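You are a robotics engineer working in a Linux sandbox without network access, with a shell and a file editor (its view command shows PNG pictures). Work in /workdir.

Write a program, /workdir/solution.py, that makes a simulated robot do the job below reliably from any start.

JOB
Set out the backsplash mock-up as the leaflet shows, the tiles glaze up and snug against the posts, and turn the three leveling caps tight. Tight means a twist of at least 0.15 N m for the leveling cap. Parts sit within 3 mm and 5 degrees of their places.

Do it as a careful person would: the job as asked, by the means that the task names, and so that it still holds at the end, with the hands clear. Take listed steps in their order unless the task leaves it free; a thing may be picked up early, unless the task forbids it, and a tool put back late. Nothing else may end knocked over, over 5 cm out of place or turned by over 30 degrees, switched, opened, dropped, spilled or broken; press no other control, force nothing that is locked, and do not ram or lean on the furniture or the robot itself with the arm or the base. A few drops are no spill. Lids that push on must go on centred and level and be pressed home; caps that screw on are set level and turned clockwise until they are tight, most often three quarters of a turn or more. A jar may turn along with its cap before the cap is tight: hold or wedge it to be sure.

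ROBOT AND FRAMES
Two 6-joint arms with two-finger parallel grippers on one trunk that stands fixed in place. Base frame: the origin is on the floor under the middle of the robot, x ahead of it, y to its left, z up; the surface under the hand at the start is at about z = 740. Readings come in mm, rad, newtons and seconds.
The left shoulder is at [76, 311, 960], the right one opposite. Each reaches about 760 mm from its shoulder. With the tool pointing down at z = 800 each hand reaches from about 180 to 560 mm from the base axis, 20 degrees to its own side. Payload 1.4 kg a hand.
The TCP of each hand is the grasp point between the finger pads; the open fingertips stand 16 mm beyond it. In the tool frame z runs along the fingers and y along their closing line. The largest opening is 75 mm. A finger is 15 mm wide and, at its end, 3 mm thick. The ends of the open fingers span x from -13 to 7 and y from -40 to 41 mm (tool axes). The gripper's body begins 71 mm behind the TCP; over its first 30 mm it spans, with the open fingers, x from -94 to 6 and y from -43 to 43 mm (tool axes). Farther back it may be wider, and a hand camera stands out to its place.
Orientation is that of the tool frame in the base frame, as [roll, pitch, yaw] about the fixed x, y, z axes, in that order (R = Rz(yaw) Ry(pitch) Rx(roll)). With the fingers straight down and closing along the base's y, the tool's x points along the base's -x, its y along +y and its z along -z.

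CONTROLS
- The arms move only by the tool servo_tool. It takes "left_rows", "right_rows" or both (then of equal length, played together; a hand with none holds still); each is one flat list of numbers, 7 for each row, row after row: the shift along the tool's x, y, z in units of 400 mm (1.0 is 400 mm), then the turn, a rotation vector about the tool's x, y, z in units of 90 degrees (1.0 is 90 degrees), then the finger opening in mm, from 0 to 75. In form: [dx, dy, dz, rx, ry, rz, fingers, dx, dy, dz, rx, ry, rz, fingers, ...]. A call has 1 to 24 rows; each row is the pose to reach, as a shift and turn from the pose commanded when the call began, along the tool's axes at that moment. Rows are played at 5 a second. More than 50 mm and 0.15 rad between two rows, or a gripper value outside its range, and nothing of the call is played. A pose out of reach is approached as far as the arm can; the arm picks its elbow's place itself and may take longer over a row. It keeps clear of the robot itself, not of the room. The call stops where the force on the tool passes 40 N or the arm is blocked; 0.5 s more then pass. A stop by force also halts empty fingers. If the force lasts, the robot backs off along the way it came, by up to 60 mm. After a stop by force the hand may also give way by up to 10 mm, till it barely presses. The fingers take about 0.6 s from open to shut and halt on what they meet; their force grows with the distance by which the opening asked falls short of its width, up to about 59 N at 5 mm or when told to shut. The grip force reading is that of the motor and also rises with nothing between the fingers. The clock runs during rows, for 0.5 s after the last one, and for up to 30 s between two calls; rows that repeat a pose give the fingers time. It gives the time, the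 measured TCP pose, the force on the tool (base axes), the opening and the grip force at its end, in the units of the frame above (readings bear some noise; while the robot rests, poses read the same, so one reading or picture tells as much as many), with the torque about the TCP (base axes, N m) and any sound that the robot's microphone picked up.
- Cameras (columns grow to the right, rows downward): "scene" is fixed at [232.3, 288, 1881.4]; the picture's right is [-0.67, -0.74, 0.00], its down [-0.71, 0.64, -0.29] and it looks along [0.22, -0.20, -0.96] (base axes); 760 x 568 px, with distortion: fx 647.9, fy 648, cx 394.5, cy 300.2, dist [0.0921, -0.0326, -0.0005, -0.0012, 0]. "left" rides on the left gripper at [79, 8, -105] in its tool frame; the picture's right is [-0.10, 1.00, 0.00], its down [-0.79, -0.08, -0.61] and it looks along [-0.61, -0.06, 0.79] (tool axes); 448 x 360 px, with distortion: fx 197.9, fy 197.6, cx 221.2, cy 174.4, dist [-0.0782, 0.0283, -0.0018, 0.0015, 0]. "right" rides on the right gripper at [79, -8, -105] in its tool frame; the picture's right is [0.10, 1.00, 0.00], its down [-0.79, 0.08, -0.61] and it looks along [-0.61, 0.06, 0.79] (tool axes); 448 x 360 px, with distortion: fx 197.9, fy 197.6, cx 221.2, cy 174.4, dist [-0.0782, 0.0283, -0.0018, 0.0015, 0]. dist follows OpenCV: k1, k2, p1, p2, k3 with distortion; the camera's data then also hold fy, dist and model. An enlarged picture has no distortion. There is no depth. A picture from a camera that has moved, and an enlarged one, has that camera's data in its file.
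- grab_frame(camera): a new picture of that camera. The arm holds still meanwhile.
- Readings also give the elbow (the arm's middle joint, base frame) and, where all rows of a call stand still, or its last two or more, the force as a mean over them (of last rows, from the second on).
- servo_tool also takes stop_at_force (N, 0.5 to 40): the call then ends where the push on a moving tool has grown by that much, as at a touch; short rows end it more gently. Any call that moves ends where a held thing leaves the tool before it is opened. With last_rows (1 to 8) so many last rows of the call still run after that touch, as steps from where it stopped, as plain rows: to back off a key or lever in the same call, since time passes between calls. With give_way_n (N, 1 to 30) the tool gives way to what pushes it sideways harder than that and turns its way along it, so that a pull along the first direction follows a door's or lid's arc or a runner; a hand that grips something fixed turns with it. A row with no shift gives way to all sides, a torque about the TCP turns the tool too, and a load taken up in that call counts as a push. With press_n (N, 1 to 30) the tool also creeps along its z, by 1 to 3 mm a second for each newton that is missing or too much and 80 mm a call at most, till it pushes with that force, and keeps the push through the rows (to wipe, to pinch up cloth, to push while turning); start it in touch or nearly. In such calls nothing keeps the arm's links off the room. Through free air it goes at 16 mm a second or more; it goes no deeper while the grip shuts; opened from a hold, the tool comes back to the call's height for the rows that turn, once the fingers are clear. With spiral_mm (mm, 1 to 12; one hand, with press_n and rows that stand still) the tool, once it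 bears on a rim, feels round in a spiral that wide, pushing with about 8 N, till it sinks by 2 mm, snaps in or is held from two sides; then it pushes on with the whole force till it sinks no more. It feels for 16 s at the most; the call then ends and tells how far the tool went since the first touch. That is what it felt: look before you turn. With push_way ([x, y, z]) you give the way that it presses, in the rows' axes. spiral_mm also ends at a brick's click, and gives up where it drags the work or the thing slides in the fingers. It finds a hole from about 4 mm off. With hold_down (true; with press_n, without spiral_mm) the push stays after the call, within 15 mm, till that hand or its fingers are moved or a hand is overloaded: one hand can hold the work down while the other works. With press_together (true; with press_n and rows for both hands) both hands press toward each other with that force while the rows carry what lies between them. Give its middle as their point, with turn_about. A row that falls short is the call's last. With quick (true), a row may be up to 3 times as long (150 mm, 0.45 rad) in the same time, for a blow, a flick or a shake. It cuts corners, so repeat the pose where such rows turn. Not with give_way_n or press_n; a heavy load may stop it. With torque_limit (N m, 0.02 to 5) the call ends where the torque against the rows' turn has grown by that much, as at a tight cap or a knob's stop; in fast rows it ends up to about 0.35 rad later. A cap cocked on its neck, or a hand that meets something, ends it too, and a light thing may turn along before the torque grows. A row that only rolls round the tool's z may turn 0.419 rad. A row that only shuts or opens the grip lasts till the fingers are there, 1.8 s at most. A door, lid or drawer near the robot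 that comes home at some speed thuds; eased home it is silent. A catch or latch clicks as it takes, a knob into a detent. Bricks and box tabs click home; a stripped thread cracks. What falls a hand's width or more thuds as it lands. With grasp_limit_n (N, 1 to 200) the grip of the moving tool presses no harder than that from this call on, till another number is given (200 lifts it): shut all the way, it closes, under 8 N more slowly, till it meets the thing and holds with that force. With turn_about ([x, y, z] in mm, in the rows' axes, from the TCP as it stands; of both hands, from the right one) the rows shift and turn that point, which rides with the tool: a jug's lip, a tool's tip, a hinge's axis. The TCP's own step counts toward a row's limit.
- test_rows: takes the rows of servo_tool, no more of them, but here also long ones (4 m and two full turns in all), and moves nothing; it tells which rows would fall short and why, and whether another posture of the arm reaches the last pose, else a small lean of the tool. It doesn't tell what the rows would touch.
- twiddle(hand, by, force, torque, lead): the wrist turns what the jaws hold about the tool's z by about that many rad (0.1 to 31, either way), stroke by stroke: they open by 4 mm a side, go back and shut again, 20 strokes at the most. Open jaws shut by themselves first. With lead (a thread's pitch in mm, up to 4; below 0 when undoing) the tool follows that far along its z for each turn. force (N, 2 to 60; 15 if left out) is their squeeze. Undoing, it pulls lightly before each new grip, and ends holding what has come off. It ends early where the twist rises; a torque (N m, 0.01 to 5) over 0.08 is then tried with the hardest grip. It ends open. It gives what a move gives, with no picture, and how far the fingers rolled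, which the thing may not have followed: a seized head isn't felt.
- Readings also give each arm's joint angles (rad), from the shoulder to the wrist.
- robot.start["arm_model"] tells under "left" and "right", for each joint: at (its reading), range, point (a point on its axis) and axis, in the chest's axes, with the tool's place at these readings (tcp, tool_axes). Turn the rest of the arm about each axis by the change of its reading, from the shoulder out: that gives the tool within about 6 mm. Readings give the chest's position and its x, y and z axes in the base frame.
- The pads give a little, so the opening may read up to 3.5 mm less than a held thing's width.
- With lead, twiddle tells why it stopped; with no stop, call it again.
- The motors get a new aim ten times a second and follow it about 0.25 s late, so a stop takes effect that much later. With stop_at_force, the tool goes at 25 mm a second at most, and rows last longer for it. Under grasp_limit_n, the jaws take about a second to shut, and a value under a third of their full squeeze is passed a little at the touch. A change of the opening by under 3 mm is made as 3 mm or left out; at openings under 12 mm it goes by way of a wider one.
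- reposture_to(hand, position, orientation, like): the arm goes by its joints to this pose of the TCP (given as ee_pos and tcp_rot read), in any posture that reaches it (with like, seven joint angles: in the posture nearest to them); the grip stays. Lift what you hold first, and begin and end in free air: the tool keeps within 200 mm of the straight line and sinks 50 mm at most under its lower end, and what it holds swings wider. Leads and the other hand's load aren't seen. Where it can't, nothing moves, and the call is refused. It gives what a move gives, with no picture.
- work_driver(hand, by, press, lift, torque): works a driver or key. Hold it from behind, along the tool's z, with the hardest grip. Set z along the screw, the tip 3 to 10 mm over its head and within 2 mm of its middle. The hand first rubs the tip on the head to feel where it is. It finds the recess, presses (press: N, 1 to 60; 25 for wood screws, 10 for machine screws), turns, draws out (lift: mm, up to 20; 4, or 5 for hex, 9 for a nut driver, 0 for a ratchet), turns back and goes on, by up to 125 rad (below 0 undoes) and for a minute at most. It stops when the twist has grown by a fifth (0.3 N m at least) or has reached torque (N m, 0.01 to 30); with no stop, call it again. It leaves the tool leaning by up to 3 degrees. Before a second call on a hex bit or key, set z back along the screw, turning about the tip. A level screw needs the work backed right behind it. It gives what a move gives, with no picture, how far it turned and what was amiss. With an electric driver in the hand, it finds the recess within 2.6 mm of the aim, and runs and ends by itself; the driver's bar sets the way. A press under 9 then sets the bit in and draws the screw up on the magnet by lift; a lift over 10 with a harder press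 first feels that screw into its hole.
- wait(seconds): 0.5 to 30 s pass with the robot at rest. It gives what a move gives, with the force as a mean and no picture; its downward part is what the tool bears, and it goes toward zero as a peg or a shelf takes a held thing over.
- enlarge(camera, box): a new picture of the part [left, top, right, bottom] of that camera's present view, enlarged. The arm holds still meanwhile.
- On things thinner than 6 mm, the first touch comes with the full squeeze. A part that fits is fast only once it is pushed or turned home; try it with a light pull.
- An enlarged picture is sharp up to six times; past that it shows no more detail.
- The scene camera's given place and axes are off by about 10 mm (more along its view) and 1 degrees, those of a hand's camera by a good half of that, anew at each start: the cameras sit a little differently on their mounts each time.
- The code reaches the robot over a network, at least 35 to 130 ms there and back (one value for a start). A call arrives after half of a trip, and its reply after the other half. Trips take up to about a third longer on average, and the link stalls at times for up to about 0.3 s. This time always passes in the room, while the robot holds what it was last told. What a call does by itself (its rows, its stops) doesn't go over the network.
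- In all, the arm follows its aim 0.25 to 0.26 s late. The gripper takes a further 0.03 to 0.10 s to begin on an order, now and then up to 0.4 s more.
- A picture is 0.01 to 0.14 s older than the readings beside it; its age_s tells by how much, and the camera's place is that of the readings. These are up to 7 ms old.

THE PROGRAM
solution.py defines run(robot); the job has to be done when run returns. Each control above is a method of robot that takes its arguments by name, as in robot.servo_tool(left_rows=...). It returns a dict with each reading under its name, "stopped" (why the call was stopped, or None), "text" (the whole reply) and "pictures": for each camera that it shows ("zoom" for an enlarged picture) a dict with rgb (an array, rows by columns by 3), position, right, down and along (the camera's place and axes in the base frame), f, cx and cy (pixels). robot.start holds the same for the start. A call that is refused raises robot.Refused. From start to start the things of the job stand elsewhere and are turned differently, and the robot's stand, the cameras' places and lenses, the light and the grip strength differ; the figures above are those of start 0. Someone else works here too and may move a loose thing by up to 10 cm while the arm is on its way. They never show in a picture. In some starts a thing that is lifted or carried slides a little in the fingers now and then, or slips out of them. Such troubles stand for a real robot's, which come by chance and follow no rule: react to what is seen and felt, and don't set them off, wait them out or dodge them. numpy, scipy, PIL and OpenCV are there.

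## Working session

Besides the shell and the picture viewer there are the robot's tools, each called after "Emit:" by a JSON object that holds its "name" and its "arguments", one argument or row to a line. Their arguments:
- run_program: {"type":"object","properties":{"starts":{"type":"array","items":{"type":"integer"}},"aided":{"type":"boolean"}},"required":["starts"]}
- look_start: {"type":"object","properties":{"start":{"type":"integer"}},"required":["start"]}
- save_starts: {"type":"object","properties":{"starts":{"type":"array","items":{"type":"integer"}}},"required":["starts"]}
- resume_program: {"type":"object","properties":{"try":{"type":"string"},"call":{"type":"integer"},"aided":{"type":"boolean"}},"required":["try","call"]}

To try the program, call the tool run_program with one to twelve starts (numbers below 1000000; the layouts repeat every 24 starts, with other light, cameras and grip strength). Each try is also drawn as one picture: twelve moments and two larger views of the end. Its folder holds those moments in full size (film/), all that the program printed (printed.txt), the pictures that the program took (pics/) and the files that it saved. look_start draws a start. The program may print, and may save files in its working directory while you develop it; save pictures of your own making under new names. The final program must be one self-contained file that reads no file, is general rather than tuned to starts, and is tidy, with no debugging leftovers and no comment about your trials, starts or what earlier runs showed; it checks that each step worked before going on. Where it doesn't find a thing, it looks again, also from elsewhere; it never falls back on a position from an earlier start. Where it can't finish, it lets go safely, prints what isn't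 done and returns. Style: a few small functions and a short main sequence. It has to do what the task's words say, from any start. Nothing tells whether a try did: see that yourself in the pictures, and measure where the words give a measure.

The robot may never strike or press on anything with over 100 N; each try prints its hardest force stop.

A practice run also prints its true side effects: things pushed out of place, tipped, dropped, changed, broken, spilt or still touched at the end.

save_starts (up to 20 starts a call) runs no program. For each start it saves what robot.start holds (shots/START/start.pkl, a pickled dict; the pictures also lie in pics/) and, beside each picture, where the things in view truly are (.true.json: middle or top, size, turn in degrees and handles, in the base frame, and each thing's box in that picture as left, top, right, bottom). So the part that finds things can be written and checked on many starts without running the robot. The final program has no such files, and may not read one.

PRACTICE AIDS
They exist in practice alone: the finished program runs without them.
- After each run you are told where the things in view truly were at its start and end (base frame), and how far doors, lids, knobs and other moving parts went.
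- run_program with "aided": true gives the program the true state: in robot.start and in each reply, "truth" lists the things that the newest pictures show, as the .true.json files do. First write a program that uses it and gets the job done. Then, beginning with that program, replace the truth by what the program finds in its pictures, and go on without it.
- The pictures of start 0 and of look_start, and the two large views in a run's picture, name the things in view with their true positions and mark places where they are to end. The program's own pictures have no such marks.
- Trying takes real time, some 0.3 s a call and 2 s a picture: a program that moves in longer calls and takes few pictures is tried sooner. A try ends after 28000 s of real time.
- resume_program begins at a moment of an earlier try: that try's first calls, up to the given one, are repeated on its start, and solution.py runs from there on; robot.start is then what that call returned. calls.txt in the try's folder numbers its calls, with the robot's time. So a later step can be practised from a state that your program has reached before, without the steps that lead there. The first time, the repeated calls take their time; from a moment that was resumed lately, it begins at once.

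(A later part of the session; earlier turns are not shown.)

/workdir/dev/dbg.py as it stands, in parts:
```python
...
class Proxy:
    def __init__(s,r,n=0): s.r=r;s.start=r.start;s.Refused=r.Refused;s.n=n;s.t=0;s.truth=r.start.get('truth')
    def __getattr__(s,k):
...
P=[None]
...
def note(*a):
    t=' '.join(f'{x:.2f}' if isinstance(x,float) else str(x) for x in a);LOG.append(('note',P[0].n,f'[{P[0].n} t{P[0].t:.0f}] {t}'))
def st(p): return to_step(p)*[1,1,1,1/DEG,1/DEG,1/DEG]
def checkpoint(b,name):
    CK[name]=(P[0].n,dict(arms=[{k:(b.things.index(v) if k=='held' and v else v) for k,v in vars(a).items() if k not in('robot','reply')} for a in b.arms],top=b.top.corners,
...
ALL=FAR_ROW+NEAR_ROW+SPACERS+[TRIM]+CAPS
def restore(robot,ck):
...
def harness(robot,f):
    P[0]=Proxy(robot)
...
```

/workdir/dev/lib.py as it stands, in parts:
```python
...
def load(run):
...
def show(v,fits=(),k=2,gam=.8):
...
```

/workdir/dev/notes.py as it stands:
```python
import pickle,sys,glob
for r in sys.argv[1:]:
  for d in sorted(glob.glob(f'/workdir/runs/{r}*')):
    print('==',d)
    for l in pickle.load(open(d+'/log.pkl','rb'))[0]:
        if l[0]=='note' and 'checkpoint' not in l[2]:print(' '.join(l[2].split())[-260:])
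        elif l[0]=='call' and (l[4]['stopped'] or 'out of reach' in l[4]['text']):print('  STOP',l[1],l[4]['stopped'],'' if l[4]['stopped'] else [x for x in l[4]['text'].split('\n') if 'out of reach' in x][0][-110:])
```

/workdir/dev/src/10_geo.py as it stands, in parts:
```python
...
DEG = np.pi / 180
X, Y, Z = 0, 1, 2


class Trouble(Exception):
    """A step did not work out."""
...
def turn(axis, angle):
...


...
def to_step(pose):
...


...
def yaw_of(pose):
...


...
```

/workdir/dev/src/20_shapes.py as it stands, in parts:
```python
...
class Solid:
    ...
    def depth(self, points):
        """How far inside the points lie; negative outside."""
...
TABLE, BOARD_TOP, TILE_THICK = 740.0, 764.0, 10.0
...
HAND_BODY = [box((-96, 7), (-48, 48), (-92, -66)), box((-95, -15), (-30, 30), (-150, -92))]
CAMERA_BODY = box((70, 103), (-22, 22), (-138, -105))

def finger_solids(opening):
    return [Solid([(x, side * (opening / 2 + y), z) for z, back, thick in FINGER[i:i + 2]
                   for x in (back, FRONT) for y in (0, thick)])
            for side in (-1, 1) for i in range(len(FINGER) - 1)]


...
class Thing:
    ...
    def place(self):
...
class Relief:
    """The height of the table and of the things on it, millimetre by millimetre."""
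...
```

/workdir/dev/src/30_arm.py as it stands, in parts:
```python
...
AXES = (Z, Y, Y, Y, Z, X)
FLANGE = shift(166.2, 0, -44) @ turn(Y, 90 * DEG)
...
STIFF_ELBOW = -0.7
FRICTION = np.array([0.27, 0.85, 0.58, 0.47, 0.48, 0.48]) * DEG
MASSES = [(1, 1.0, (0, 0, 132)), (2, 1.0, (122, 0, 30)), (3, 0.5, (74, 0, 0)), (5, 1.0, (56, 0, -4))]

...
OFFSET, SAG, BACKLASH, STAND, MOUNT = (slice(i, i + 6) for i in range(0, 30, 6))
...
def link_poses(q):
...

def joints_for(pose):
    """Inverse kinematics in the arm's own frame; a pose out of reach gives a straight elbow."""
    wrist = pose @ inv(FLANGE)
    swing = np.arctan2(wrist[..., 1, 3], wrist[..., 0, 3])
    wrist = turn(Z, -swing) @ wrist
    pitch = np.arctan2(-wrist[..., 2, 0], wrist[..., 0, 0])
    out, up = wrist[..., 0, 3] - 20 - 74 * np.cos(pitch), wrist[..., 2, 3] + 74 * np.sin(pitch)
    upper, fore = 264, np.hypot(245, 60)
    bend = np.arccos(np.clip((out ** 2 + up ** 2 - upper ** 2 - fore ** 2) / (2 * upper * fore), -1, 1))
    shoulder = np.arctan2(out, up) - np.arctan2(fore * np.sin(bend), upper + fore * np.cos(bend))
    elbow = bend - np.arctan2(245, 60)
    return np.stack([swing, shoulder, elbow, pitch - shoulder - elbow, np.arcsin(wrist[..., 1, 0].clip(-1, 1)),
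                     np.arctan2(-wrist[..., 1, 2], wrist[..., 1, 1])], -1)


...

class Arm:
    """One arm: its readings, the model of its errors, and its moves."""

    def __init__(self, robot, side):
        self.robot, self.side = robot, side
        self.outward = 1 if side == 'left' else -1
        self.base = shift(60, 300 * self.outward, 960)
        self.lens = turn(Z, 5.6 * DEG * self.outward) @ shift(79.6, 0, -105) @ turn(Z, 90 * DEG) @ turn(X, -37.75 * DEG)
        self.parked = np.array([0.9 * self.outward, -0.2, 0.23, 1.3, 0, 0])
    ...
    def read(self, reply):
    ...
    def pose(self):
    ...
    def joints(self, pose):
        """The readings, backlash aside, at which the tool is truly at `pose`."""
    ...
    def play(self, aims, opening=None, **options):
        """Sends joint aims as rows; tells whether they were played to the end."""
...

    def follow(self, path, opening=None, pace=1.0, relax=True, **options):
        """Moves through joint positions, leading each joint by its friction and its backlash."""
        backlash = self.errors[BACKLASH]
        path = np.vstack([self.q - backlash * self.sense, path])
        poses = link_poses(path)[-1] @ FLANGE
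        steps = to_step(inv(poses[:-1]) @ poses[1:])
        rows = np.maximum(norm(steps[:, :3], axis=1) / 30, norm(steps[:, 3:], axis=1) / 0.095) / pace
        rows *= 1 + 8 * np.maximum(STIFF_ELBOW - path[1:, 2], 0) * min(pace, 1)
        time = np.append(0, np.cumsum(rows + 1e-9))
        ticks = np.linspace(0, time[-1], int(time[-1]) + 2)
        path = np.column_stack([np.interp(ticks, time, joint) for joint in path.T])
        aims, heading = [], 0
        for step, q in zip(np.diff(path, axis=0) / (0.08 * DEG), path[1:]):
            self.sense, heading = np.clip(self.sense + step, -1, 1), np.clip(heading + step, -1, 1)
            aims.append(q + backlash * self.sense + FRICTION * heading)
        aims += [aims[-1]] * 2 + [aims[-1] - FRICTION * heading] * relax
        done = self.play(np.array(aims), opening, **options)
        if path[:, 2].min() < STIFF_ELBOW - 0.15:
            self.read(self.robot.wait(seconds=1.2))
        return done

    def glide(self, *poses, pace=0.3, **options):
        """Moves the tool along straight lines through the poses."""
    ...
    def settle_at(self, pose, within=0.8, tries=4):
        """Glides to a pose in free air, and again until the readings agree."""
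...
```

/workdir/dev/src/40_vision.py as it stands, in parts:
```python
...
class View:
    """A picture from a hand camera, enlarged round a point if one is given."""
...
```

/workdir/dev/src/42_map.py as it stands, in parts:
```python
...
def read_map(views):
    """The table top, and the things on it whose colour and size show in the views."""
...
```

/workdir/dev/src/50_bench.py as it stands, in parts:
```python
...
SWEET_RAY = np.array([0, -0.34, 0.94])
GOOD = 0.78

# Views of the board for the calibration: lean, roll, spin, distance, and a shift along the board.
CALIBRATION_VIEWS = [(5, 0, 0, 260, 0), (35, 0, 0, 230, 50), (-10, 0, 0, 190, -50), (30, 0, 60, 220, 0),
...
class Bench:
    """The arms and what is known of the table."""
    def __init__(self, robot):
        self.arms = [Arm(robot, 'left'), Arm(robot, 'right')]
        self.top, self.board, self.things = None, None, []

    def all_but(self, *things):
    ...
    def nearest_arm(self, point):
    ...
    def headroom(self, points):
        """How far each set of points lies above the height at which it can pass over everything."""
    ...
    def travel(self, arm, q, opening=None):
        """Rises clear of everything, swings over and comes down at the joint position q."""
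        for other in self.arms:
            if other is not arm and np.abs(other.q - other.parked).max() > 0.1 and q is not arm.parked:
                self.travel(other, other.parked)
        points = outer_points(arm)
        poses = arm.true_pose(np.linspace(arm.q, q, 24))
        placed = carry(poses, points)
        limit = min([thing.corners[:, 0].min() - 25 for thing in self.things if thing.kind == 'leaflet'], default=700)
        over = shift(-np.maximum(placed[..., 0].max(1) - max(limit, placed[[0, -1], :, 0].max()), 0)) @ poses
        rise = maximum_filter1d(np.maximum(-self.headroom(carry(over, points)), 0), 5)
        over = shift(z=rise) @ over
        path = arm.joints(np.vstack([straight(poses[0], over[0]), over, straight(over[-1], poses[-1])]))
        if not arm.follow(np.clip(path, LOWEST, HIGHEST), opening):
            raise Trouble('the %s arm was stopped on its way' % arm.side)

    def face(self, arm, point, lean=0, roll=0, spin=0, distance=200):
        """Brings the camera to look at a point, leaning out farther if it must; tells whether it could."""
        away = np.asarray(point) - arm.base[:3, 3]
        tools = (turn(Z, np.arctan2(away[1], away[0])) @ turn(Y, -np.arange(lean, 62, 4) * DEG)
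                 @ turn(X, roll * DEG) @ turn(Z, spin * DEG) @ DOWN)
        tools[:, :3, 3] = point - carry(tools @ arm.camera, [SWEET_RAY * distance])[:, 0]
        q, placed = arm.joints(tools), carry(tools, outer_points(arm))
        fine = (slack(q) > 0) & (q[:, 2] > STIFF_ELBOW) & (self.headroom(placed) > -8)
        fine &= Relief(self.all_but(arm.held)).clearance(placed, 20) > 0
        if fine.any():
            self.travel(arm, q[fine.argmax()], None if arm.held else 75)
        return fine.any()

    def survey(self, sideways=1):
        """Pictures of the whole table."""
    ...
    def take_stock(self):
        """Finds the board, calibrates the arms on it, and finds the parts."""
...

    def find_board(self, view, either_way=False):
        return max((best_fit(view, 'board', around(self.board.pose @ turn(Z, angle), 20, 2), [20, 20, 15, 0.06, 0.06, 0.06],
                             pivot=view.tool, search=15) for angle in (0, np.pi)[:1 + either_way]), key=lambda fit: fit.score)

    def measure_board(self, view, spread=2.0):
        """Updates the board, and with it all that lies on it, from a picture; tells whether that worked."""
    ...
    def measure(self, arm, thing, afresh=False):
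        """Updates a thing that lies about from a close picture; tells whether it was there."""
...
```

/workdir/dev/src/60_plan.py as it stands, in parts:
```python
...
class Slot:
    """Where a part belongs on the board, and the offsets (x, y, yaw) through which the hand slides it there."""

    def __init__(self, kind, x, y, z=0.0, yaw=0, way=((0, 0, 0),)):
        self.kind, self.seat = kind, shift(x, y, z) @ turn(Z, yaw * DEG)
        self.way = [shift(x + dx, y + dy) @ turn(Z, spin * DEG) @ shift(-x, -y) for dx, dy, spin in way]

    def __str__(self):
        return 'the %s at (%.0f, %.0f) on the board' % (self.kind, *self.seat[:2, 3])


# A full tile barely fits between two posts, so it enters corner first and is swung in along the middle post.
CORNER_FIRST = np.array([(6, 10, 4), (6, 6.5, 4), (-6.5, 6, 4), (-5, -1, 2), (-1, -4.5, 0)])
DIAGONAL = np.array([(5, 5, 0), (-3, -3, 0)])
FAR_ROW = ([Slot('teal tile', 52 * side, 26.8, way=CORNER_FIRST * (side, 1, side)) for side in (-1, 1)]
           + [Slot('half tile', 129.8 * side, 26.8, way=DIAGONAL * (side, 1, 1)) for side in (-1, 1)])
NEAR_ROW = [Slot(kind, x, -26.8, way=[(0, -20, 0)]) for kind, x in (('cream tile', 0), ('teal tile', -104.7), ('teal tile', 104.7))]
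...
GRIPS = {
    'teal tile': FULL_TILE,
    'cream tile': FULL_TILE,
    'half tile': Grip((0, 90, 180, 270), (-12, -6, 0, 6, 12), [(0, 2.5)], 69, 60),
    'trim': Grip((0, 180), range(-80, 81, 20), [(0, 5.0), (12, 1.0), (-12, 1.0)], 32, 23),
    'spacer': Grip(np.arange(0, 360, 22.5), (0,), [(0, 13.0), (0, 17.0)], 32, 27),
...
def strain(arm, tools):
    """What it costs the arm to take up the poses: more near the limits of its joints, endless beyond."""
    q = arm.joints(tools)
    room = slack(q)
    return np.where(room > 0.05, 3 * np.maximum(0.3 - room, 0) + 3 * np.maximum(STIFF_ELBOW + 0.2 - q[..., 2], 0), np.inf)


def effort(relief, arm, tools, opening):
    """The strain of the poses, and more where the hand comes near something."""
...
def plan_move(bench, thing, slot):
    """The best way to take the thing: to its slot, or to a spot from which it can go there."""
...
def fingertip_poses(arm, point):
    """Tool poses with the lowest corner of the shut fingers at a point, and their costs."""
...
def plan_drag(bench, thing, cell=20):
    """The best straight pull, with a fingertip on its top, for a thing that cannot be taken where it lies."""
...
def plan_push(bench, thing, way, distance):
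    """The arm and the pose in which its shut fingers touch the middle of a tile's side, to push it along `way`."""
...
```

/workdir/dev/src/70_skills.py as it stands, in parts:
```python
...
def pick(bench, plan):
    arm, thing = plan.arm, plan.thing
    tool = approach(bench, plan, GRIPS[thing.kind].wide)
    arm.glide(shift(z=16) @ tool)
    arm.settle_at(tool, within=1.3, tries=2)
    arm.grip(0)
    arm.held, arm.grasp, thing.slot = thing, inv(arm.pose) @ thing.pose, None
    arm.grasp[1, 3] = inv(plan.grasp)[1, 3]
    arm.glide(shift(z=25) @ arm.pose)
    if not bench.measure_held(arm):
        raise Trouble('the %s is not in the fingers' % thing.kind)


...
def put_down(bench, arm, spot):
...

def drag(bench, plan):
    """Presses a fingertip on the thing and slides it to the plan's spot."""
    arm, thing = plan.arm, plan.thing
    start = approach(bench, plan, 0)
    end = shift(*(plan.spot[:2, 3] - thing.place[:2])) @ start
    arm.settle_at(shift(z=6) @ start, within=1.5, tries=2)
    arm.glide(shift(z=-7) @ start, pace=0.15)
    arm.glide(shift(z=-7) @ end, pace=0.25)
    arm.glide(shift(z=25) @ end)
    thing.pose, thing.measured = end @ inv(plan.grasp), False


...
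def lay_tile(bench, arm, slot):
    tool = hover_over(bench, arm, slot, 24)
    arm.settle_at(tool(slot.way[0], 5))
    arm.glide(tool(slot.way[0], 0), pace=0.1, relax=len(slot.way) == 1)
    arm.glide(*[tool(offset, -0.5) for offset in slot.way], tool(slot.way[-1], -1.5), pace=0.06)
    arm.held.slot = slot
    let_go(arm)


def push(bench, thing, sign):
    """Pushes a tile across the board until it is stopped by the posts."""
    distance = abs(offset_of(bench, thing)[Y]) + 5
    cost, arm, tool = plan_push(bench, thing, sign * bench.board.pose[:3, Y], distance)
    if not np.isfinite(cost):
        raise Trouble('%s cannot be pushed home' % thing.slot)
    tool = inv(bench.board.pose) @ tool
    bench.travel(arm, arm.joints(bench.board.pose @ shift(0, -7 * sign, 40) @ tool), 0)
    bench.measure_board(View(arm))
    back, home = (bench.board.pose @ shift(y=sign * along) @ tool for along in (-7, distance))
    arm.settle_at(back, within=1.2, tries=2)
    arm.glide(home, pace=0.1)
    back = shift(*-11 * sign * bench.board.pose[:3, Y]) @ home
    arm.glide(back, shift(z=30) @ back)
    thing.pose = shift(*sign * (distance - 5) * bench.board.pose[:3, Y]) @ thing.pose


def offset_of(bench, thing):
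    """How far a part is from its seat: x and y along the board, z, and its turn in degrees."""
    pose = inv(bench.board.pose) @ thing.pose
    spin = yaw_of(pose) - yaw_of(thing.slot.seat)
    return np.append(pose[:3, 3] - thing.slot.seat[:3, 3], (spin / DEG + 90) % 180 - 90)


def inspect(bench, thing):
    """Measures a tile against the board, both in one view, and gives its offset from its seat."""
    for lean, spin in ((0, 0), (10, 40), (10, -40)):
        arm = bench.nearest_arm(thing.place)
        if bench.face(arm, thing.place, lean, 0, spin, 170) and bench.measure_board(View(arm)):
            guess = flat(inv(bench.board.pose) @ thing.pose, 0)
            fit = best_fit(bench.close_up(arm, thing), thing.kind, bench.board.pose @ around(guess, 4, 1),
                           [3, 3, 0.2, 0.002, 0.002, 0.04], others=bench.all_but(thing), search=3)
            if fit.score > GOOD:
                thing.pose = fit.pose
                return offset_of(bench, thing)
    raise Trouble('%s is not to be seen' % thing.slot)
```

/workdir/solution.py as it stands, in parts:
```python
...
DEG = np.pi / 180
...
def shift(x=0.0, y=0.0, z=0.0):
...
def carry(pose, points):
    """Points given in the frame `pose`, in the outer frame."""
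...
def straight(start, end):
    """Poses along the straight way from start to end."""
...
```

```bash
cd /workdir/dev; cat > build.py <<'E'
import sys,glob,pickle,base64,zlib
src=''.join(open(f).read() for f in sorted(glob.glob('/workdir/dev/src/*.py')))
for f in sys.argv[1:]:
    if f.startswith('ck='):
        CKS={}
        for x in f[3:].split(','):
            r,n=x.split(':');ck=pickle.load(open(f'/workdir/runs/{r}/log.pkl','rb'))[1][n];print('resume',r,'at call',ck[0]);CKS[x]=ck
        src+='\n\nCKS=pickle.loads(zlib.decompress(base64.b64decode(%r)))\n'%base64.b64encode(zlib.compress(pickle.dumps(CKS)))
    else: src+='\n\n'+open('/workdir/dev/'+f).read()
open('/workdir/solution.py','w').write(src.rstrip()+'\n')
E
cat >> dbg.py <<'E'
def resumed(robot):
    def d(ck): return sum(np.abs(Arm(robot,a['side']).q-a['q']).sum() for a in ck[1]['arms'])
    ck=min(CKS.values(),key=d);b=restore(robot,ck);note('resumed',d(ck));return b
E
python3 - <<'E'
p='/workdir/dev/src/30_arm.py';s=open(p).read()
s=s.replace('''class Arm:''','''def body_gap(tools):
    """How far the hand stays from the robot's own stand."""
    points = carry(tools, HAND_CORNERS)
    return np.max([points[..., 0] - 175, np.abs(points[..., 1]) - 540, points[..., 2] - 1020], 0).min(-1)


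class Arm:''')
open(p,'w').write(s)
p='/workdir/dev/src/20_shapes.py';s=open(p).read()
s=s.replace('''

def finger_solids''','''HAND_CORNERS = np.vstack([solid.corners for solid in HAND_BODY + [CAMERA_BODY]])


def finger_solids''')
open(p,'w').write(s)
p='/workdir/dev/src/60_plan.py';s=open(p).read()
s=s.replace("""    return np.where(room > 0.05, 3 * np.maximum(0.3 - room, 0) + 3 * np.maximum(STIFF_ELBOW + 0.2 - q[..., 2], 0), np.inf)""",
"""    cost = 3 * np.maximum(0.3 - room, 0) + 3 * np.maximum(STIFF_ELBOW + 0.2 - q[..., 2], 0)
    return np.where((room > 0.05) & (body_gap(tools) > 8), cost, np.inf)""")
open(p,'w').write(s)
p='/workdir/dev/src/50_bench.py';s=open(p).read()
s=s.replace("(self.headroom(placed) > -8)\n","(self.headroom(placed) > -8) & (body_gap(tools) > 8)\n")
s=s.replace("""        over = shift(z=rise) @ over
""","""        over = shift(z=rise) @ over
        over = shift(maximum_filter1d(np.maximum(-body_gap(over), 0), 3)) @ over
""")
open(p,'w').write(s)
E
cat > p7.py <<'E'
def JT(q,F):
    L=link_poses(q);p=(L[-1]@FLANGE)[:3,3]
    return np.array([l[:3,a]@np.cross((p-l[:3,3])/1000,F) for l,a in zip(L,AXES)])
def rep(a,tag):
    r=a.reply;note(tag,'tcp',a.pose[:3,3],'F',np.array(r[a.side+'_contact_force']),'M',np.array(r[a.side+'_ft_torque'])*10,'e',(a.aim-a.q)/DEG,'tau',JT(a.q,np.array(r[a.side+'_contact_force'])),r['stopped'])
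def job(robot):
    b=resumed(robot);T=sorted([t for t in b.things if t.kind=='teal tile'],key=lambda t:-t.place[0]);a=b.arms[0]
    for n,t in enumerate(T[:3]):
        b.face(a,t.place);b.measure(a,t,True);tools,c=fingertip_poses(a,t.place+(0,0,10));tool=tools[(c+effort(Relief(b.all_but(t)),a,tools,0)).argmin()]
        b.travel(a,a.joints(shift(z=30)@tool),0);a.settle_at(shift(z=4)@tool);rep(a,'over');was=t.place
        if n!=1:
            for d in(5,10,20,30):a.play(a.joints(shift(z=-d)@tool)[None].repeat(3,0));rep(a,f'down{d}')
            a.play(a.joints(straight(shift(z=-25)@tool,shift(-50,0,-25)@tool)).repeat(2,0));rep(a,'dragged')
        else:
            w=(inv(a.pose)[:3,:3]@(0,0,-1)).tolist();a.play(a.aim[None].repeat(10,0),press_n=5,push_way=w);rep(a,'press');note(a.reply['text'][-300:])
            a.play(a.joints(straight(shift(z=4)@tool,shift(-50,0,4)@tool)).repeat(2,0),press_n=5,push_way=w);rep(a,'dragged')
        a.glide(shift(-50,0,40)@tool);rep(a,'up');note('target',(shift(-50,0,40)@tool)[:3,3])
def run(robot): harness(robot,job)
E
python3 build.py dbg.py ck=012_start0:stock p7.py
```

```text
resume 012_start0 at call 64
```

Emit:
{"name": "resume_program", "arguments": {
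  "try": "012_start0",
  "call": 64,
  "aided": true
}}

```text
start 0: the program ran to its end; ended at 127 s after 1 calls; force stops 0; side effects: none; picture: runs/015_start0/film.png
truly, at the start (base frame, mm): tile mock-up board middle [477.0, 31.0, 769.0], turned -95.0 degrees; cream half tile middle [697.0, -362.0, 745.0], turned -111.0 degrees; teal subway tile middle [284.0, 285.0, 745.0], turned -13.0 degrees; teal subway tile middle [610.0, 473.0, 745.0], turned -100.0 degrees; cream half tile middle [477.0, -342.0, 745.0], turned -80.0 degrees; teal subway tile middle [642.0, 271.0, 745.0], turned 9.0 degrees; cream subway tile middle [499.0, 312.0, 745.0], turned -57.0 degrees; teal subway tile middle [496.0, 516.0, 745.0], turned -154.0 degrees; joint spacer middle [687.0, -270.0, 752.0], turned -119.0 degrees; joint spacer middle [308.0, -391.0, 752.0], turned 157.0 degrees; edge trim middle [307.0, -77.0, 745.0], turned -102.0 degrees; leveling cap middle [391.0, -272.0, 757.0], turned 101.0 degrees; leveling cap middle [388.0, -363.0, 757.0], turned 162.0 degrees; leveling cap middle [407.0, -437.0, 757.0], turned -70.0 degrees
truly, at the end (base frame, mm): tile mock-up board middle [477.0, 31.0, 769.0], turned -95.0 degrees; cream half tile middle [697.0, -362.0, 745.0], turned -111.0 degrees; teal subway tile middle [284.0, 285.0, 745.0], turned -13.0 degrees; teal subway tile middle [610.0, 473.0, 745.0], turned -100.0 degrees; cream half tile middle [477.0, -342.0, 745.0], turned -80.0 degrees; cream subway tile middle [499.0, 312.0, 745.0], turned -57.0 degrees; teal subway tile middle [496.0, 516.0, 745.0], turned -154.0 degrees; joint spacer middle [687.0, -270.0, 752.0], turned -119.0 degrees; joint spacer middle [308.0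, -391.0, 752.0], turned 157.0 degrees; edge trim middle [307.0, -77.0, 745.0], turned -102.0 degrees; leveling cap middle [391.0, -272.0, 757.0], turned 101.0 degrees; leveling cap middle [388.0, -363.0, 757.0], turned 162.0 degrees; leveling cap middle [407.0, -437.0, 757.0], turned -70.0 degrees; leaflet middle [819.0, 38.0, 873.0], turned -90.0 degrees
ion.py", line 799, in measure
    view = self.close_up(arm, thing)
  File "solution.py", line 795, in close_up
    return View(arm, middle, np.clip(0.85 * distance / (norm(np.ptp(thing.corners, axis=0)) / 2 + 22), 1, 4))
  File "solution.py", line 1168, in _view
    _vi(s,arm,*a,**k);s.n=P[0].n;LOG.append(('view',s.n,dict(side=arm.side,q=s.q,sense=s.sense,width=s.width,f=s.f,centre=s.centre,errors=arm.errors)))
    ~~~^^^^^^^^^^^^^^
  File "solution.py", line 386, in __init__
    camera = arm.robot.start['pictures'][arm.side]
             ~~~~~~~~~~~~~~~~~~~~~~~~~~~^^^^^^^^^^
KeyError: 'left'

calls 65 t 126.9
```

```bash
cd /workdir/dev; python3 - <<'E'
p='/workdir/dev/dbg.py';s=open(p).read()
s=s.replace("s.start=r.start;","s.start=dict(r.start,pictures={'left':dict(f=198,cx=222,cy=177),'right':dict(f=198,cx=222,cy=177),**r.start.get('pictures',{})});")
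open(p,'w').write(s)
E
python3 build.py dbg.py ck=012_start0:stock p7.py
```

```text
resume 012_start0 at call 64
```

Emit:
{"name": "resume_program", "arguments": {
  "try": "012_start0",
  "call": 64,
  "aided": true
}}

```text
start 0: the program ran to its end; ended at 160 s after 21 calls; force stops 0; side effects: tm tile2 is still touched; picture: runs/016_start0/film.png
truly, at the start (base frame, mm): tile mock-up board middle [477.0, 31.0, 769.0], turned -95.0 degrees; cream half tile middle [697.0, -362.0, 745.0], turned -111.0 degrees; teal subway tile middle [284.0, 285.0, 745.0], turned -13.0 degrees; teal subway tile middle [610.0, 473.0, 745.0], turned -100.0 degrees; cream half tile middle [477.0, -342.0, 745.0], turned -80.0 degrees; teal subway tile middle [642.0, 271.0, 745.0], turned 9.0 degrees; cream subway tile middle [499.0, 312.0, 745.0], turned -57.0 degrees; teal subway tile middle [496.0, 516.0, 745.0], turned -154.0 degrees; joint spacer middle [687.0, -270.0, 752.0], turned -119.0 degrees; joint spacer middle [308.0, -391.0, 752.0], turned 157.0 degrees; edge trim middle [307.0, -77.0, 745.0], turned -102.0 degrees; leveling cap middle [391.0, -272.0, 757.0], turned 101.0 degrees; leveling cap middle [388.0, -363.0, 757.0], turned 162.0 degrees; leveling cap middle [407.0, -437.0, 757.0], turned -70.0 degrees
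truly, at the end (base frame, mm): tile mock-up board middle [477.0, 31.0, 769.0], turned -95.0 degrees; cream half tile middle [697.0, -362.0, 745.0], turned -111.0 degrees; teal subway tile middle [284.0, 285.0, 745.0], turned -13.0 degrees; teal subway tile middle [608.0, 474.0, 745.0], turned -100.0 degrees; cream half tile middle [477.0, -342.0, 745.0], turned -80.0 degrees; teal subway tile middle [621.0, 272.0, 745.0], turned 9.0 degrees; cream subway tile middle [499.0, 312.0, 745.0], turned -57.0 degrees; teal subway tile middle [496.0, 516.0, 745.0], turned -154.0 degrees; joint spacer middle [687.0, -270.0, 752.0], turned -119.0 degrees; joint spacer middle [308.0, -391.0, 752.0], turned 157.0 degrees; edge trim middle [307.0, -77.0, 745.0], turned -102.0 degrees; leveling cap middle [391.0, -272.0, 757.0], turned 101.0 degrees; leveling cap middle [388.0, -363.0, 757.0], turned 162.0 degrees; leveling cap middle [407.0, -437.0, 757.0], turned -70.0 degrees
ion.py", line 327, in play
    self.read(self.robot.servo_tool(**{self.side + '_rows': rows.ravel().tolist()}, **options))
              ~~~~~~~~~~~~~~~~~~~~~^^^^^^^^^^^^^^^^^^^^^^^^^^^^^^^^^^^^^^^^^^^^^^^^^^^^^^^^^^^
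  File "solution.py", line 1160, in f
    rep=getattr(s.r,k)(**a);s.n+=1;s.t=rep.get('time',s.t);s.truth=rep.get('truth',s.truth)
           ~~~~~~~~~~~~^^
Refused: row 1 steps farther than a row can; nothing moved

calls 84 t 159.7
```

```bash
cd /workdir/dev; python3 notes.py 016
```

```text
== /workdir/runs/016_start0
[64 t0] resumed 0.01
[69 t132] over tcp [645.2 277.4 771.1] F [-0.5 -0.9 0.9] M [0.4 0.2 0.4] e [ 0. -0. 0. 0.1 -0.1 0. ] tau [-0.5 -0.4 -0.2 0. -0.2 -0. ] None
[70 t134] down5 tcp [647.1 276.7 770.2] F [1.6 0.1 0.9] M [-0.1 0.3 -0.3] e [-0. 0.9 -0.1 0. 0. 0. ] tau [ 0.1 -0.8 -0.8 -0.4 0. 0. ] None
[71 t135] down10 tcp [647. 276.5 766.8] F [-0.1 -1. 1.5] M [0.1 0.9 0. ] e [ 0. 1.1 -0.2 -0.1 0. 0. ] tau [-0.6 -0.8 -0.5 -0.1 -0.2 -0. ] None
[72 t136] down20 tcp [649.4 276.9 764.4] F [-1.8 -0.7 4. ] M [0.3 0.9 0.1] e [-0. 2. -0.4 0. -0.1 0. ] tau [-0.5 -1.9 -0.8 -0. -0.1 -0. ] None
[73 t137] down30 tcp [654. 276.7 763.8] F [-4.3 -0.2 5.7] M [0. 1.1 0.4] e [-0. 2.9 -0.4 0.3 -0. 0. ] tau [-0.2 -2.4 -0.5 0.3 -0.1 -0. ] None
[74 t140] dragged tcp [622.6 276.9 764.1] F [ 5.5 -0.4 1.2] M [ 0.1 -0.6 -0.4] e [-0.2 0.6 1.2 4.8 0.1 -0.1] tau [-0.1 -1.7 -2.4 -1.3 -0. 0. ] None
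[75 t143] up tcp [593.6 277.3 805.5] F [ 0.9 1.1 -0.3] M [-0.3 0.4 0.2] e [ 0. -0.1 -0.2 0. 0. 0.3] tau [ 0.6 0. -0.2 -0.2 0.2 0.1] None
[75 t143] target [594.8 277.6 807.2]
[82 t154] over tcp [609.6 475.2 771.3] F [-5.4 -1.3 1.4] M [0. 0.2 0. ] e [-0. -0.1 0.2 -0.5 -0. -0. ] tau [0.2 0.3 1.4 1.1 0.1 0. ] None
[83 t157] press tcp [615.6 477.4 765. ] F [-4.2 -0.8 4.1] M [-0.1 0.4 -0.5] e [-0. -1.1 0. 2.3 -0.1 -0. ] tau [ 0.3 -1.5 0. 0.5 0.1 0. ] None
[-0.885, -0.204, 0.0, 1.808, 1.29, 1.576, 0.016] right_elbow: [39.1, -274.2, 1219.0] left joints allow a turn about the tool's z of: [1.92, -2.094] chest position: [-0.2, 0.1, 960.0] chest axes: [[1.0, 0.0, 0.0001], [0.0, 1.0, 0.0001], [-0.0001, -0.0001, 1.0]]
[84 t160] dragged tcp [604.7 484.3 763.3] F [2.9 1.5 4.8] M [-0.8 -1.7 -0.3] e [ 0.4 -5.1 1.8 13.7 0.9 0.4] tau [ 0.3 -3.3 -2.8 -1.3 0.1 0. ] None
```

```bash
cd /workdir/dev; python3 - <<'E'
p='src/30_arm.py';s=open(p).read()
s=s.replace('''MASSES =''','''STIFFNESS = np.array([80, 80, 80, 10, 10, 10])
MASSES =''')
s=s.replace('''def joints_for(pose):''','''def pushing_torques(q, force):
    """The joint torques with which the fingertips exert a force."""
    links = link_poses(q)
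    tip = (links[-1] @ FLANGE @ shift(z=12))[..., :3, 3]
    return np.stack([(np.cross((tip - link[..., :3, 3]) / 1000, force) * link[..., :3, axis]).sum(-1)
                     for link, axis in zip(links, AXES)], -1)


def count_rows(path):
    """How many rows the steps between joint positions take at full pace."""
    poses = link_poses(path)[-1] @ FLANGE
    steps = to_step(inv(poses[:-1]) @ poses[1:])
    return np.maximum(norm(steps[:, :3], axis=1) / 30, norm(steps[:, 3:], axis=1) / 0.095)


def joints_for(pose):''')
a=s.index("    def follow(");b=s.index("        done = self.play(")
s=s[:a]+'''    def follow(self, path, opening=None, pace=1.0, force=(0, 0, 0), relax=True, **options):
        """Moves through joint positions, leading each joint by its friction, its backlash and the force to exert."""
        backlash = self.errors[BACKLASH]
        path = np.vstack([self.q - backlash * self.sense, path])
        rows = count_rows(path) / pace * (1 + 8 * np.maximum(STIFF_ELBOW - path[1:, 2], 0) * min(pace, 1))
        time = np.append(0, np.cumsum(rows + 1e-9))
        ticks = np.linspace(0, time[-1], int(time[-1]) + 2)
        path = np.column_stack([np.interp(ticks, time, joint) for joint in path.T])
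        aims, heading = [], 0
        for step, q in zip(np.diff(path, axis=0) / (0.08 * DEG), path[1:]):
            self.sense, heading = np.clip(self.sense + step, -1, 1), np.clip(heading + step, -1, 1)
            aims.append(q + backlash * self.sense + FRICTION * heading + pushing_torques(q, force) / STIFFNESS)
        run_up = np.linspace(self.aim, aims[0], int(count_rows(np.array([self.aim, aims[0]]))[0] / max(pace * 1.3, 0.45)) + 2)
        aims = [*run_up[1:-1], *aims, aims[-1], aims[-1]] + [aims[-1] - FRICTION * heading] * relax
'''+s[b:]
open(p,'w').write(s)

p='src/70_skills.py';s=open(p).read()
a=s.index("    arm.settle_at(shift(z=6) @ start");b=s.index("    thing.pose, thing.measured = end @")
s=s[:a]+'''    way = (end - start)[:3, 3] / norm((end - start)[:3, 3])
    arm.settle_at(shift(z=4) @ start, within=1.5, tries=2)
    arm.glide(start, pace=0.1, force=-1.5 * UP)
    arm.glide(start, force=-5 * UP)
    arm.glide(end, pace=0.25, force=3.3 * way - 5 * UP)
    end = arm.pose
    arm.glide(end)
    arm.glide(shift(z=25) @ end)
'''+s[b:]
s=s.replace("thing.pose, thing.measured = end @ inv(plan.grasp), False","thing.pose, thing.measured = shift(*(end - start)[:2, 3]) @ thing.pose, False")
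s=s.replace('''    arm.glide(*[tool(offset, -0.5) for offset in slot.way], tool(slot.way[-1], -1.5), pace=0.06)
''','''    arm.glide(*[tool(offset, -0.5) for offset in slot.way], pace=0.06)
    arm.glide(tool(slot.way[-1], -1), pace=0.1, force=bench.board.pose[:3, :3] @ slot.press - 0.7 * UP)
''')
a=s.index("    distance = abs(offset_of");b=s.index("def offset_of")
s=s[:a]+'''    distance, way = abs(offset_of(bench, thing)[Y]), sign * bench.board.pose[:3, Y]
    cost, arm, tool = plan_push(bench, thing, way, distance)
    if not np.isfinite(cost):
        raise Trouble('%s cannot be pushed home' % thing.slot)
    tool = inv(bench.board.pose) @ tool
    bench.travel(arm, arm.joints(bench.board.pose @ shift(0, -7 * sign, 40) @ tool), 0)
    bench.measure_board(View(arm))
    back, home = (bench.board.pose @ shift(y=sign * along) @ tool for along in (-7, distance))
    arm.settle_at(back, within=1.2, tries=2)
    arm.glide(home, pace=0.1, force=0.3 * way, relax=False)
    arm.glide(home, pace=0.1, force=3 * way)
    arm.glide(arm.pose)
    arm.glide(shift(*-6 * way) @ home, shift(*30 * UP - 6 * way) @ home)
    thing.pose = shift(*distance * way) @ thing.pose


'''+s[b:]
open(p,'w').write(s)

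p='src/60_plan.py';s=open(p).read()
s=s.replace('''    """Where a part belongs on the board, and the offsets (x, y, yaw) through which the hand slides it there."""

    def __init__(self, kind, x, y, z=0.0, yaw=0, way=((0, 0, 0),)):
        self.kind, self.seat = kind, shift(x, y, z) @ turn(Z, yaw * DEG)''','''    """Where a part belongs on the board, the offsets (x, y, yaw) through which it slides there, and the force that seats it."""

    def __init__(self, kind, x, y, z=0.0, yaw=0, way=((0, 0, 0),), press=(0, 0, 0)):
        self.kind, self.seat, self.press = kind, shift(x, y, z) @ turn(Z, yaw * DEG), press''')
s=s.replace("(-6.5, 6, 4), (-5, -1, 2), (-1, -4.5, 0)]","(-7, 6, 4), (-6, 0, 2), (-3, -1.5, 0)]").replace("(-3, -3, 0)]","(-1, -1, 0)]")
s=s.replace("(side, 1, side))","(side, 1, side), press=(0, -3, 0))").replace("DIAGONAL * (side, 1, 1))","DIAGONAL * (side, 1, 1), press=(-2.5 * side, -2, 0))")
open(p,'w').write(s)
p='src/10_geo.py';s=open(p).read()
s=s.replace("X, Y, Z = 0, 1, 2\n","X, Y, Z = 0, 1, 2\nUP = np.array([0.0, 0.0, 1.0])\n")
open(p,'w').write(s)
E
```

```text
(no output)
```

```bash
cd /workdir/dev; python3 - <<'E'
p='src/50_bench.py';s=open(p).read()
s=s.replace('''    def find_board(self''','''    def look_again(self):
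        """Surveys the table anew, from another side, and adds the parts that are not accounted for."""
        self.surveys += 1
        for found in read_map(self.survey((1, -1, 0)[self.surveys % 3]))[1]:
            on_board = self.board.solids[0].depth(carry(inv(self.board.pose), [found.place])[0] * (1, 1, 0) - UP) > 0
            if found.kind in GRIPS and all(norm((found.place - thing.place)[:2]) > (40 if on_board else 20)
                                           for thing in self.things if thing.kind == found.kind):
                found.pose[2, 3] = BOARD_TOP if on_board else TABLE
                self.things.append(found)

    def examine(self, thing):
        """Measures a thing that lies about, from several sides if need be; forgets it if it is not there."""
        arm = self.nearest_arm(thing.place)
        for lean, spin in VIEWPOINTS:
            if self.face(arm, thing.place, lean, 0, spin, 250 if thing.kind == 'trim' else 190) and self.measure(arm, thing, afresh=True):
                return True
        self.things.remove(thing)
        return False

    def loose(self, kind):
        """The measured parts of a kind that are not yet in place."""
        for _ in range(4):
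            things = [thing for thing in self.things if thing.kind == kind and not thing.slot]
            if all([thing.measured or self.examine(thing) for thing in things]) and things:
                return things
            self.look_again()
        things = [thing for thing in self.things if thing.kind == kind and thing.measured and not thing.slot]
        if not things:
            raise Trouble('no %s was found' % kind)
        return things

    def find_board(self''')
s=s.replace("self.top, self.board, self.things = None, None, []","self.top, self.board, self.things, self.surveys = None, None, [], 0")
s=s.replace('''GOOD = 0.78
''','''GOOD = 0.78
VIEWPOINTS = [(0, 0), (10, 50), (10, -50)]
''')
open(p,'w').write(s)
p='src/70_skills.py';s=open(p).read()
s=s.replace("for lean, spin in ((0, 0), (10, 40), (10, -40)):","for lean, spin in VIEWPOINTS:")
s=s.replace('''def drag(bench''','''def fetch(bench, slot):
    """Gets a part for the slot into a hand that can put it there."""
    for _ in range(10):
        things = bench.loose(slot.kind)
        plan = min((plan_move(bench, thing, slot) for thing in things), key=lambda plan: plan.cost)
        if not np.isfinite(plan.cost):
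            drag(bench, min((plan_drag(bench, thing) for thing in things), key=lambda plan: plan.cost))
            continue
        pick(bench, plan)
        if plan.spot is None:
            return plan.arm
        put_down(bench, plan.arm, plan.spot)
    raise Trouble('no %s could be taken' % slot.kind)


def drag(bench''')
s=s.replace('''    arm, thing = plan.arm, plan.thing
    start = approach''','''    arm, thing = plan.arm, plan.thing
    if arm is None:
        raise Trouble('the %s is out of reach' % thing.kind)
    start = approach''')
open(p,'w').write(s)
E
cat >> dbg.py <<'E'
def traced(name,show):
    f=globals()[name]
    def g(*a,**k):
        r=f(*a,**k);note(name,*show(r,*a));return r
    globals()[name]=g
def true_of(b,t):
    T=P[0].truth or [];N={'teal tile':'teal sub','cream tile':'cream sub','half tile':'half','spacer':'spacer','trim':'trim','cap':'cap'}[t.kind]
    B=[x for x in T if 'board' in x['name']];C=[x for x in T if N in x['name']]
    if not B or not C:return None
    B=shift(*B[0]['centre'][:2],764)@turn(Z,B[0]['yaw']*DEG);me=inv(b.board.pose)@t.pose
    x=min(C,key=lambda x:norm((inv(B)@shift(*x['centre']))[:2,3]-me[:2,3]));p=inv(B)@shift(*x['centre'])@turn(Z,x['yaw']*DEG)
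    return np.array([*(p-me)[:2,3],x['foot_top_z'][0]-764-me[2,3],((yaw_of(p)-yaw_of(me))/DEG+90*(t.kind=='spacer')+90)%180-90,x['tilt']])
traced('pick',lambda r,b,p:(p.thing.kind,p.arm.side[0],'c',float(p.cost),'lean',round(np.degrees(np.arccos(-p.grasp[2,2]))),'stage' if p.spot is not None else '','w',p.arm.width,st(p.arm.grasp@p.grasp)))
traced('drag',lambda r,b,p:(p.thing.kind,p.arm.side[0],'to',p.spot[:2,3],'got',p.thing.place[:2]))
traced('inspect',lambda r,b,t:(t.slot.kind,t.slot.seat[:2,3].round(),r,'true-me',true_of(b,t)))
_ex=Bench.examine
def _examine(b,t):
    was=t.pose;r=_ex(b,t);d=st(inv(was)@t.pose)
    if not r or norm(d[:2])>6 or (abs(d[5])>3 and 'tile' in t.kind and abs(abs(d[5])-90)>4):note('examine',t.kind,r,t.place[:2],'vs exp',d[[0,1,5]])
    return r
Bench.examine=_examine
_la=Bench.look_again
def _look(b):
    n=len(b.things);_la(b);note('look_again',[(t.kind,t.place[:2].round()) for t in b.things[n:]])
Bench.look_again=_look
E
cat > p5.py <<'E'
def job(robot):
    b=Bench(robot);b.take_stock();note(''.join(t.kind[:2] for t in b.things));checkpoint(b,'stock')
    for slot in FAR_ROW+NEAR_ROW:
        for _ in range(3):
            try: arm=fetch(b,slot);break
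            except Trouble as e:
                note('TROUBLE',e)
                for a in b.arms:
                    if a.held:raise
        t=arm.held;lay_tile(b,arm,slot);inspect(b,t)
        if slot in NEAR_ROW: push(b,t,1);inspect(b,t)
        checkpoint(b,str(ALL.index(slot)))
    for a in b.arms:b.travel(a,a.parked)
    checkpoint(b,'tiles')
def run(robot): harness(robot,job)
E
python3 build.py dbg.py p5.py
```

```text
(no output)
```

Emit:
{"name": "run_program", "arguments": {
  "starts": [1,3,7,9],
  "aided": true
}}

```text
start 1: the program ran to its end; ended at 468 s after 243 calls; force stops 0; side effects: none; picture: runs/017_start1/film.png
truly, at the start (base frame, mm): tile mock-up board middle [466.0, -37.0, 769.0], turned -90.0 degrees; cream half tile middle [480.0, -395.0, 745.0], turned 163.0 degrees; teal subway tile middle [424.0, 251.0, 745.0], turned -87.0 degrees; teal subway tile middle [662.0, 444.0, 745.0], turned 8.0 degrees; cream half tile middle [572.0, -392.0, 745.0], turned -43.0 degrees; teal subway tile middle [653.0, 205.0, 745.0], turned 101.0 degrees; cream subway tile middle [551.0, 254.0, 745.0], turned -107.0 degrees; teal subway tile middle [343.0, 394.0, 745.0], turned -95.0 degrees; joint spacer middle [689.0, -437.0, 752.0], turned 56.0 degrees; joint spacer middle [613.0, -72.0, 752.0], turned -68.0 degrees; edge trim middle [322.0, 56.0, 745.0], turned -78.0 degrees; leveling cap middle [267.0, -281.0, 757.0], turned 11.0 degrees; leveling cap middle [395.0, -372.0, 757.0], turned -43.0 degrees; leveling cap middle [349.0, -484.0, 757.0], turned -122.0 degrees
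truly, at the end (base frame, mm): tile mock-up board middle [466.0, -37.0, 769.0], turned -90.0 degrees; cream half tile middle [493.0, -167.0, 769.0], turned -90.0 degrees; teal subway tile middle [493.0, 15.0, 769.0], turned -90.0 degrees; teal subway tile middle [662.0, 444.0, 745.0], turned 8.0 degrees; cream half tile middle [493.0, 94.0, 769.0], turned 90.0 degrees; teal subway tile middle [653.0, 205.0, 745.0], turned 101.0 degrees; cream subway tile middle [421.0, -40.0, 769.0], turned 90.0 degrees; teal subway tile middle [502.0, -89.0, 769.0], turned 92.0 degrees; joint spacer middle [689.0, -437.0, 752.0], turned 56.0 degrees; joint spacer middle [613.0, -72.0, 752.0], turned -68.0 degrees; edge trim middle [322.0, 56.0, 745.0], turned -78.0 degrees; leveling cap middle [267.0, -281.0, 757.0], turned 11.0 degrees; leveling cap middle [395.0, -372.0, 757.0], turned -43.0 degrees; leveling cap middle [349.0, -484.0, 757.0], turned -122.0 degrees; leaflet middle [849.0, -65.0, 873.0], turned -87.0 degrees
Traceback (most recent call last):
  File "solution.py", line 1267, in harness
    try: f(P[0])
         ~^^^^^^
  File "solution.py", line 1310, in job
    if slot in NEAR_ROW: push(b,t,1);inspect(b,t)
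                                     ~~~~~~~^^^^^
  File "solution.py", line 1276, in g
    r=f(*a,**k);note(name,*show(r,*a));return r
  File "solution.py", line 1220, in inspect
    raise Trouble('%s is not to be seen' % thing.slot)
<run_path>.Trouble: the cream tile at (0, -27) on the board is not to be seen

calls 243 t 467.7

start 3: the program ran to its end; ended at 600 s after 307 calls; force stops 0; side effects: none; picture: runs/017_start3/film.png
truly, at the start (base frame, mm): tile mock-up board middle [425.0, -186.0, 769.0], turned 16.0 degrees; cream half tile middle [732.0, -585.0, 745.0], turned 57.0 degrees; teal subway tile middle [346.0, 7.0, 745.0], turned -175.0 degrees; teal subway tile middle [618.0, 244.0, 745.0], turned 87.0 degrees; cream half tile middle [542.0, -626.0, 745.0], turned -133.0 degrees; teal subway tile middle [693.0, 39.0, 745.0], turned 28.0 degrees; cream subway tile middle [520.0, 47.0, 745.0], turned -85.0 degrees; teal subway tile middle [500.0, 254.0, 745.0], turned -144.0 degrees; joint spacer middle [382.0, -364.0, 752.0], turned -115.0 degrees; joint spacer middle [506.0, -367.0, 752.0], turned 67.0 degrees; edge trim middle [713.0, -209.0, 745.0], turned 86.0 degrees; leveling cap middle [263.0, -405.0, 757.0], turned 106.0 degrees; leveling cap middle [327.0, -387.0, 757.0], turned 153.0 degrees; leveling cap middle [388.0, -415.0, 757.0], turned -15.0 degrees
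truly, at the end (base frame, mm): tile mock-up board middle [425.0, -186.0, 769.0], turned 16.0 degrees; cream half tile middle [732.0, -585.0, 745.0], turned 57.0 degrees; teal subway tile middle [367.0, -175.0, 769.0], turned -163.0 degrees; teal subway tile middle [563.0, 257.0, 745.0], turned 113.0 degrees; cream half tile middle [292.0, -196.0, 769.0], turned -163.0 degrees; teal subway tile middle [467.0, -145.0, 769.0], turned 16.0 degrees; cream subway tile middle [520.0, 47.0, 745.0], turned -85.0 degrees; teal subway tile middle [522.0, 169.0, 745.0], turned -144.0 degrees; joint spacer middle [382.0, -364.0, 752.0], turned -115.0 degrees; joint spacer middle [506.0, -367.0, 752.0], turned 67.0 degrees; edge trim middle [713.0, -209.0, 745.0], turned 86.0 degrees; leveling cap middle [263.0, -405.0, 757.0], turned 106.0 degrees; leveling cap middle [327.0, -387.0, 757.0], turned 153.0 degrees; leveling cap middle [388.0, -415.0, 757.0], turned -15.0 degrees; leaflet middle [887.0, -268.0, 873.0], turned -97.0 degrees
   t=arm.held;lay_tile(b,arm,slot);inspect(b,t)
               ~~~~~~~~^^^^^^^^^^^^
  File "solution.py", line 1175, in lay_tile
    tool = hover_over(bench, arm, slot, 24)
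  File "solution.py", line 1168, in hover_over
    if bench.measure_held(arm, view) and norm(carry(before, arm.held.corners) - carry(arm.grasp, arm.held.corners), axis=1).max() < 4:
       ~~~~~~~~~~~~~~~~~~^^^^^^^^^^^
  File "solution.py", line 856, in measure_held
    arm.held.pose = arm.pose @ arm.grasp
    ^^^^^^^^^^^^^
AttributeError: 'NoneType' object has no attribute 'pose' and no __dict__ for setting new attributes

calls 307 t 599.7

start 7: the program ran to its end; ended at 2633 s after 1307 calls; force stops 2, the hardest at 40 N; side effects: none; picture: runs/017_start7/film.png
truly, at the start (base frame, mm): tile mock-up board middle [486.0, -82.0, 769.0], turned -86.0 degrees; cream half tile middle [764.0, -390.0, 745.0], turned -14.0 degrees; teal subway tile middle [311.0, 116.0, 745.0], turned 14.0 degrees; teal subway tile middle [578.0, 372.0, 745.0], turned -85.0 degrees; cream half tile middle [543.0, -455.0, 745.0], turned 1.0 degrees; teal subway tile middle [647.0, 229.0, 745.0], turned -93.0 degrees; cream subway tile middle [443.0, 192.0, 745.0], turned -88.0 degrees; teal subway tile middle [457.0, 329.0, 745.0], turned -55.0 degrees; joint spacer middle [715.0, -258.0, 752.0], turned 172.0 degrees; joint spacer middle [685.0, -315.0, 752.0], turned -103.0 degrees; edge trim middle [642.0, -72.0, 745.0], turned -103.0 degrees; leveling cap middle [386.0, -340.0, 757.0], turned 169.0 degrees; leveling cap middle [466.0, -319.0, 757.0], turned -146.0 degrees; leveling cap middle [403.0, -499.0, 757.0], turned 69.0 degrees
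truly, at the end (base frame, mm): tile mock-up board middle [486.0, -82.0, 769.0], turned -86.0 degrees; cream half tile middle [744.0, -397.0, 745.0], turned -13.0 degrees; teal subway tile middle [517.0, -132.0, 769.0], turned 94.0 degrees; teal subway tile middle [578.0, 372.0, 745.0], turned -85.0 degrees; cream half tile middle [504.0, 49.0, 769.0], turned 95.0 degrees; teal subway tile middle [647.0, 229.0, 745.0], turned -93.0 degrees; cream subway tile middle [443.0, 192.0, 745.0], turned -88.0 degrees; teal subway tile middle [509.0, -28.0, 769.0], turned -86.0 degrees; joint spacer middle [715.0, -258.0, 752.0], turned 172.0 degrees; joint spacer middle [685.0, -315.0, 752.0], turned -103.0 degrees; edge trim middle [642.0, -72.0, 745.0], turned -103.0 degrees; leveling cap middle [386.0, -340.0, 757.0], turned 169.0 degrees; leveling cap middle [466.0, -319.0, 757.0], turned -146.0 degrees; leveling cap middle [403.0, -499.0, 757.0], turned 69.0 degrees; leaflet middle [902.0, -36.0, 873.0], turned -82.0 degrees
   t=arm.held;lay_tile(b,arm,slot);inspect(b,t)
               ~~~~~~~~^^^^^^^^^^^^
  File "solution.py", line 1175, in lay_tile
    tool = hover_over(bench, arm, slot, 24)
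  File "solution.py", line 1168, in hover_over
    if bench.measure_held(arm, view) and norm(carry(before, arm.held.corners) - carry(arm.grasp, arm.held.corners), axis=1).max() < 4:
       ~~~~~~~~~~~~~~~~~~^^^^^^^^^^^
  File "solution.py", line 856, in measure_held
    arm.held.pose = arm.pose @ arm.grasp
    ^^^^^^^^^^^^^
AttributeError: 'NoneType' object has no attribute 'pose' and no __dict__ for setting new attributes

calls 1307 t 2632.7

start 9: the program ran to its end; ended at 302 s after 154 calls; force stops 0; side effects: tm tile6 is still touched; picture: runs/017_start9/film.png
truly, at the start (base frame, mm): tile mock-up board middle [538.0, 36.0, 769.0], turned -91.0 degrees; cream half tile middle [645.0, -331.0, 745.0], turned 34.0 degrees; teal subway tile middle [365.0, 175.0, 745.0], turned -126.0 degrees; teal subway tile middle [605.0, 514.0, 745.0], turned -76.0 degrees; cream half tile middle [512.0, -328.0, 745.0], turned -71.0 degrees; teal subway tile middle [730.0, 336.0, 745.0], turned -28.0 degrees; cream subway tile middle [457.0, 299.0, 745.0], turned -79.0 degrees; teal subway tile middle [293.0, 352.0, 745.0], turned -33.0 degrees; joint spacer middle [425.0, -70.0, 752.0], turned 92.0 degrees; joint spacer middle [472.0, -417.0, 752.0], turned 127.0 degrees; edge trim middle [693.0, -2.0, 745.0], turned -88.0 degrees; leveling cap middle [352.0, -126.0, 757.0], turned -142.0 degrees; leveling cap middle [432.0, -211.0, 757.0], turned 88.0 degrees; leveling cap middle [397.0, -378.0, 757.0], turned 32.0 degrees
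truly, at the end (base frame, mm): tile mock-up board middle [538.0, 36.0, 769.0], turned -91.0 degrees; cream half tile middle [645.0, -331.0, 745.0], turned 34.0 degrees; teal subway tile middle [567.0, 87.0, 769.0], turned 89.0 degrees; teal subway tile middle [605.0, 514.0, 745.0], turned -76.0 degrees; cream half tile middle [512.0, -328.0, 745.0], turned -71.0 degrees; teal subway tile middle [730.0, 336.0, 745.0], turned -28.0 degrees; cream subway tile middle [457.0, 299.0, 745.0], turned -79.0 degrees; teal subway tile middle [292.0, -24.0, 768.0], turned -77.0 degrees; joint spacer middle [425.0, -70.0, 752.0], turned 92.0 degrees; edge trim middle [693.0, -2.0, 745.0], turned -88.0 degrees; leveling cap middle [352.0, -126.0, 757.0], turned -142.0 degrees; leveling cap middle [432.0, -211.0, 757.0], turned 88.0 degrees
Traceback (most recent call last):
  File "solution.py", line 1267, in harness
    try: f(P[0])
         ~^^^^^^
  File "solution.py", line 1304, in job
    try: arm=fetch(b,slot);break
             ~~~~~^^^^^^^^
  File "solution.py", line 1130, in fetch
    pick(bench, plan)
    ~~~~^^^^^^^^^^^^^
  File "solution.py", line 1276, in g
    r=f(*a,**k);note(name,*show(r,*a));return r
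  File "solution.py", line 1103, in pick
    raise Trouble('the %s is not in the fingers' % thing.kind)
<run_path>.Trouble: the teal tile is not in the fingers

calls 154 t 301.6
```

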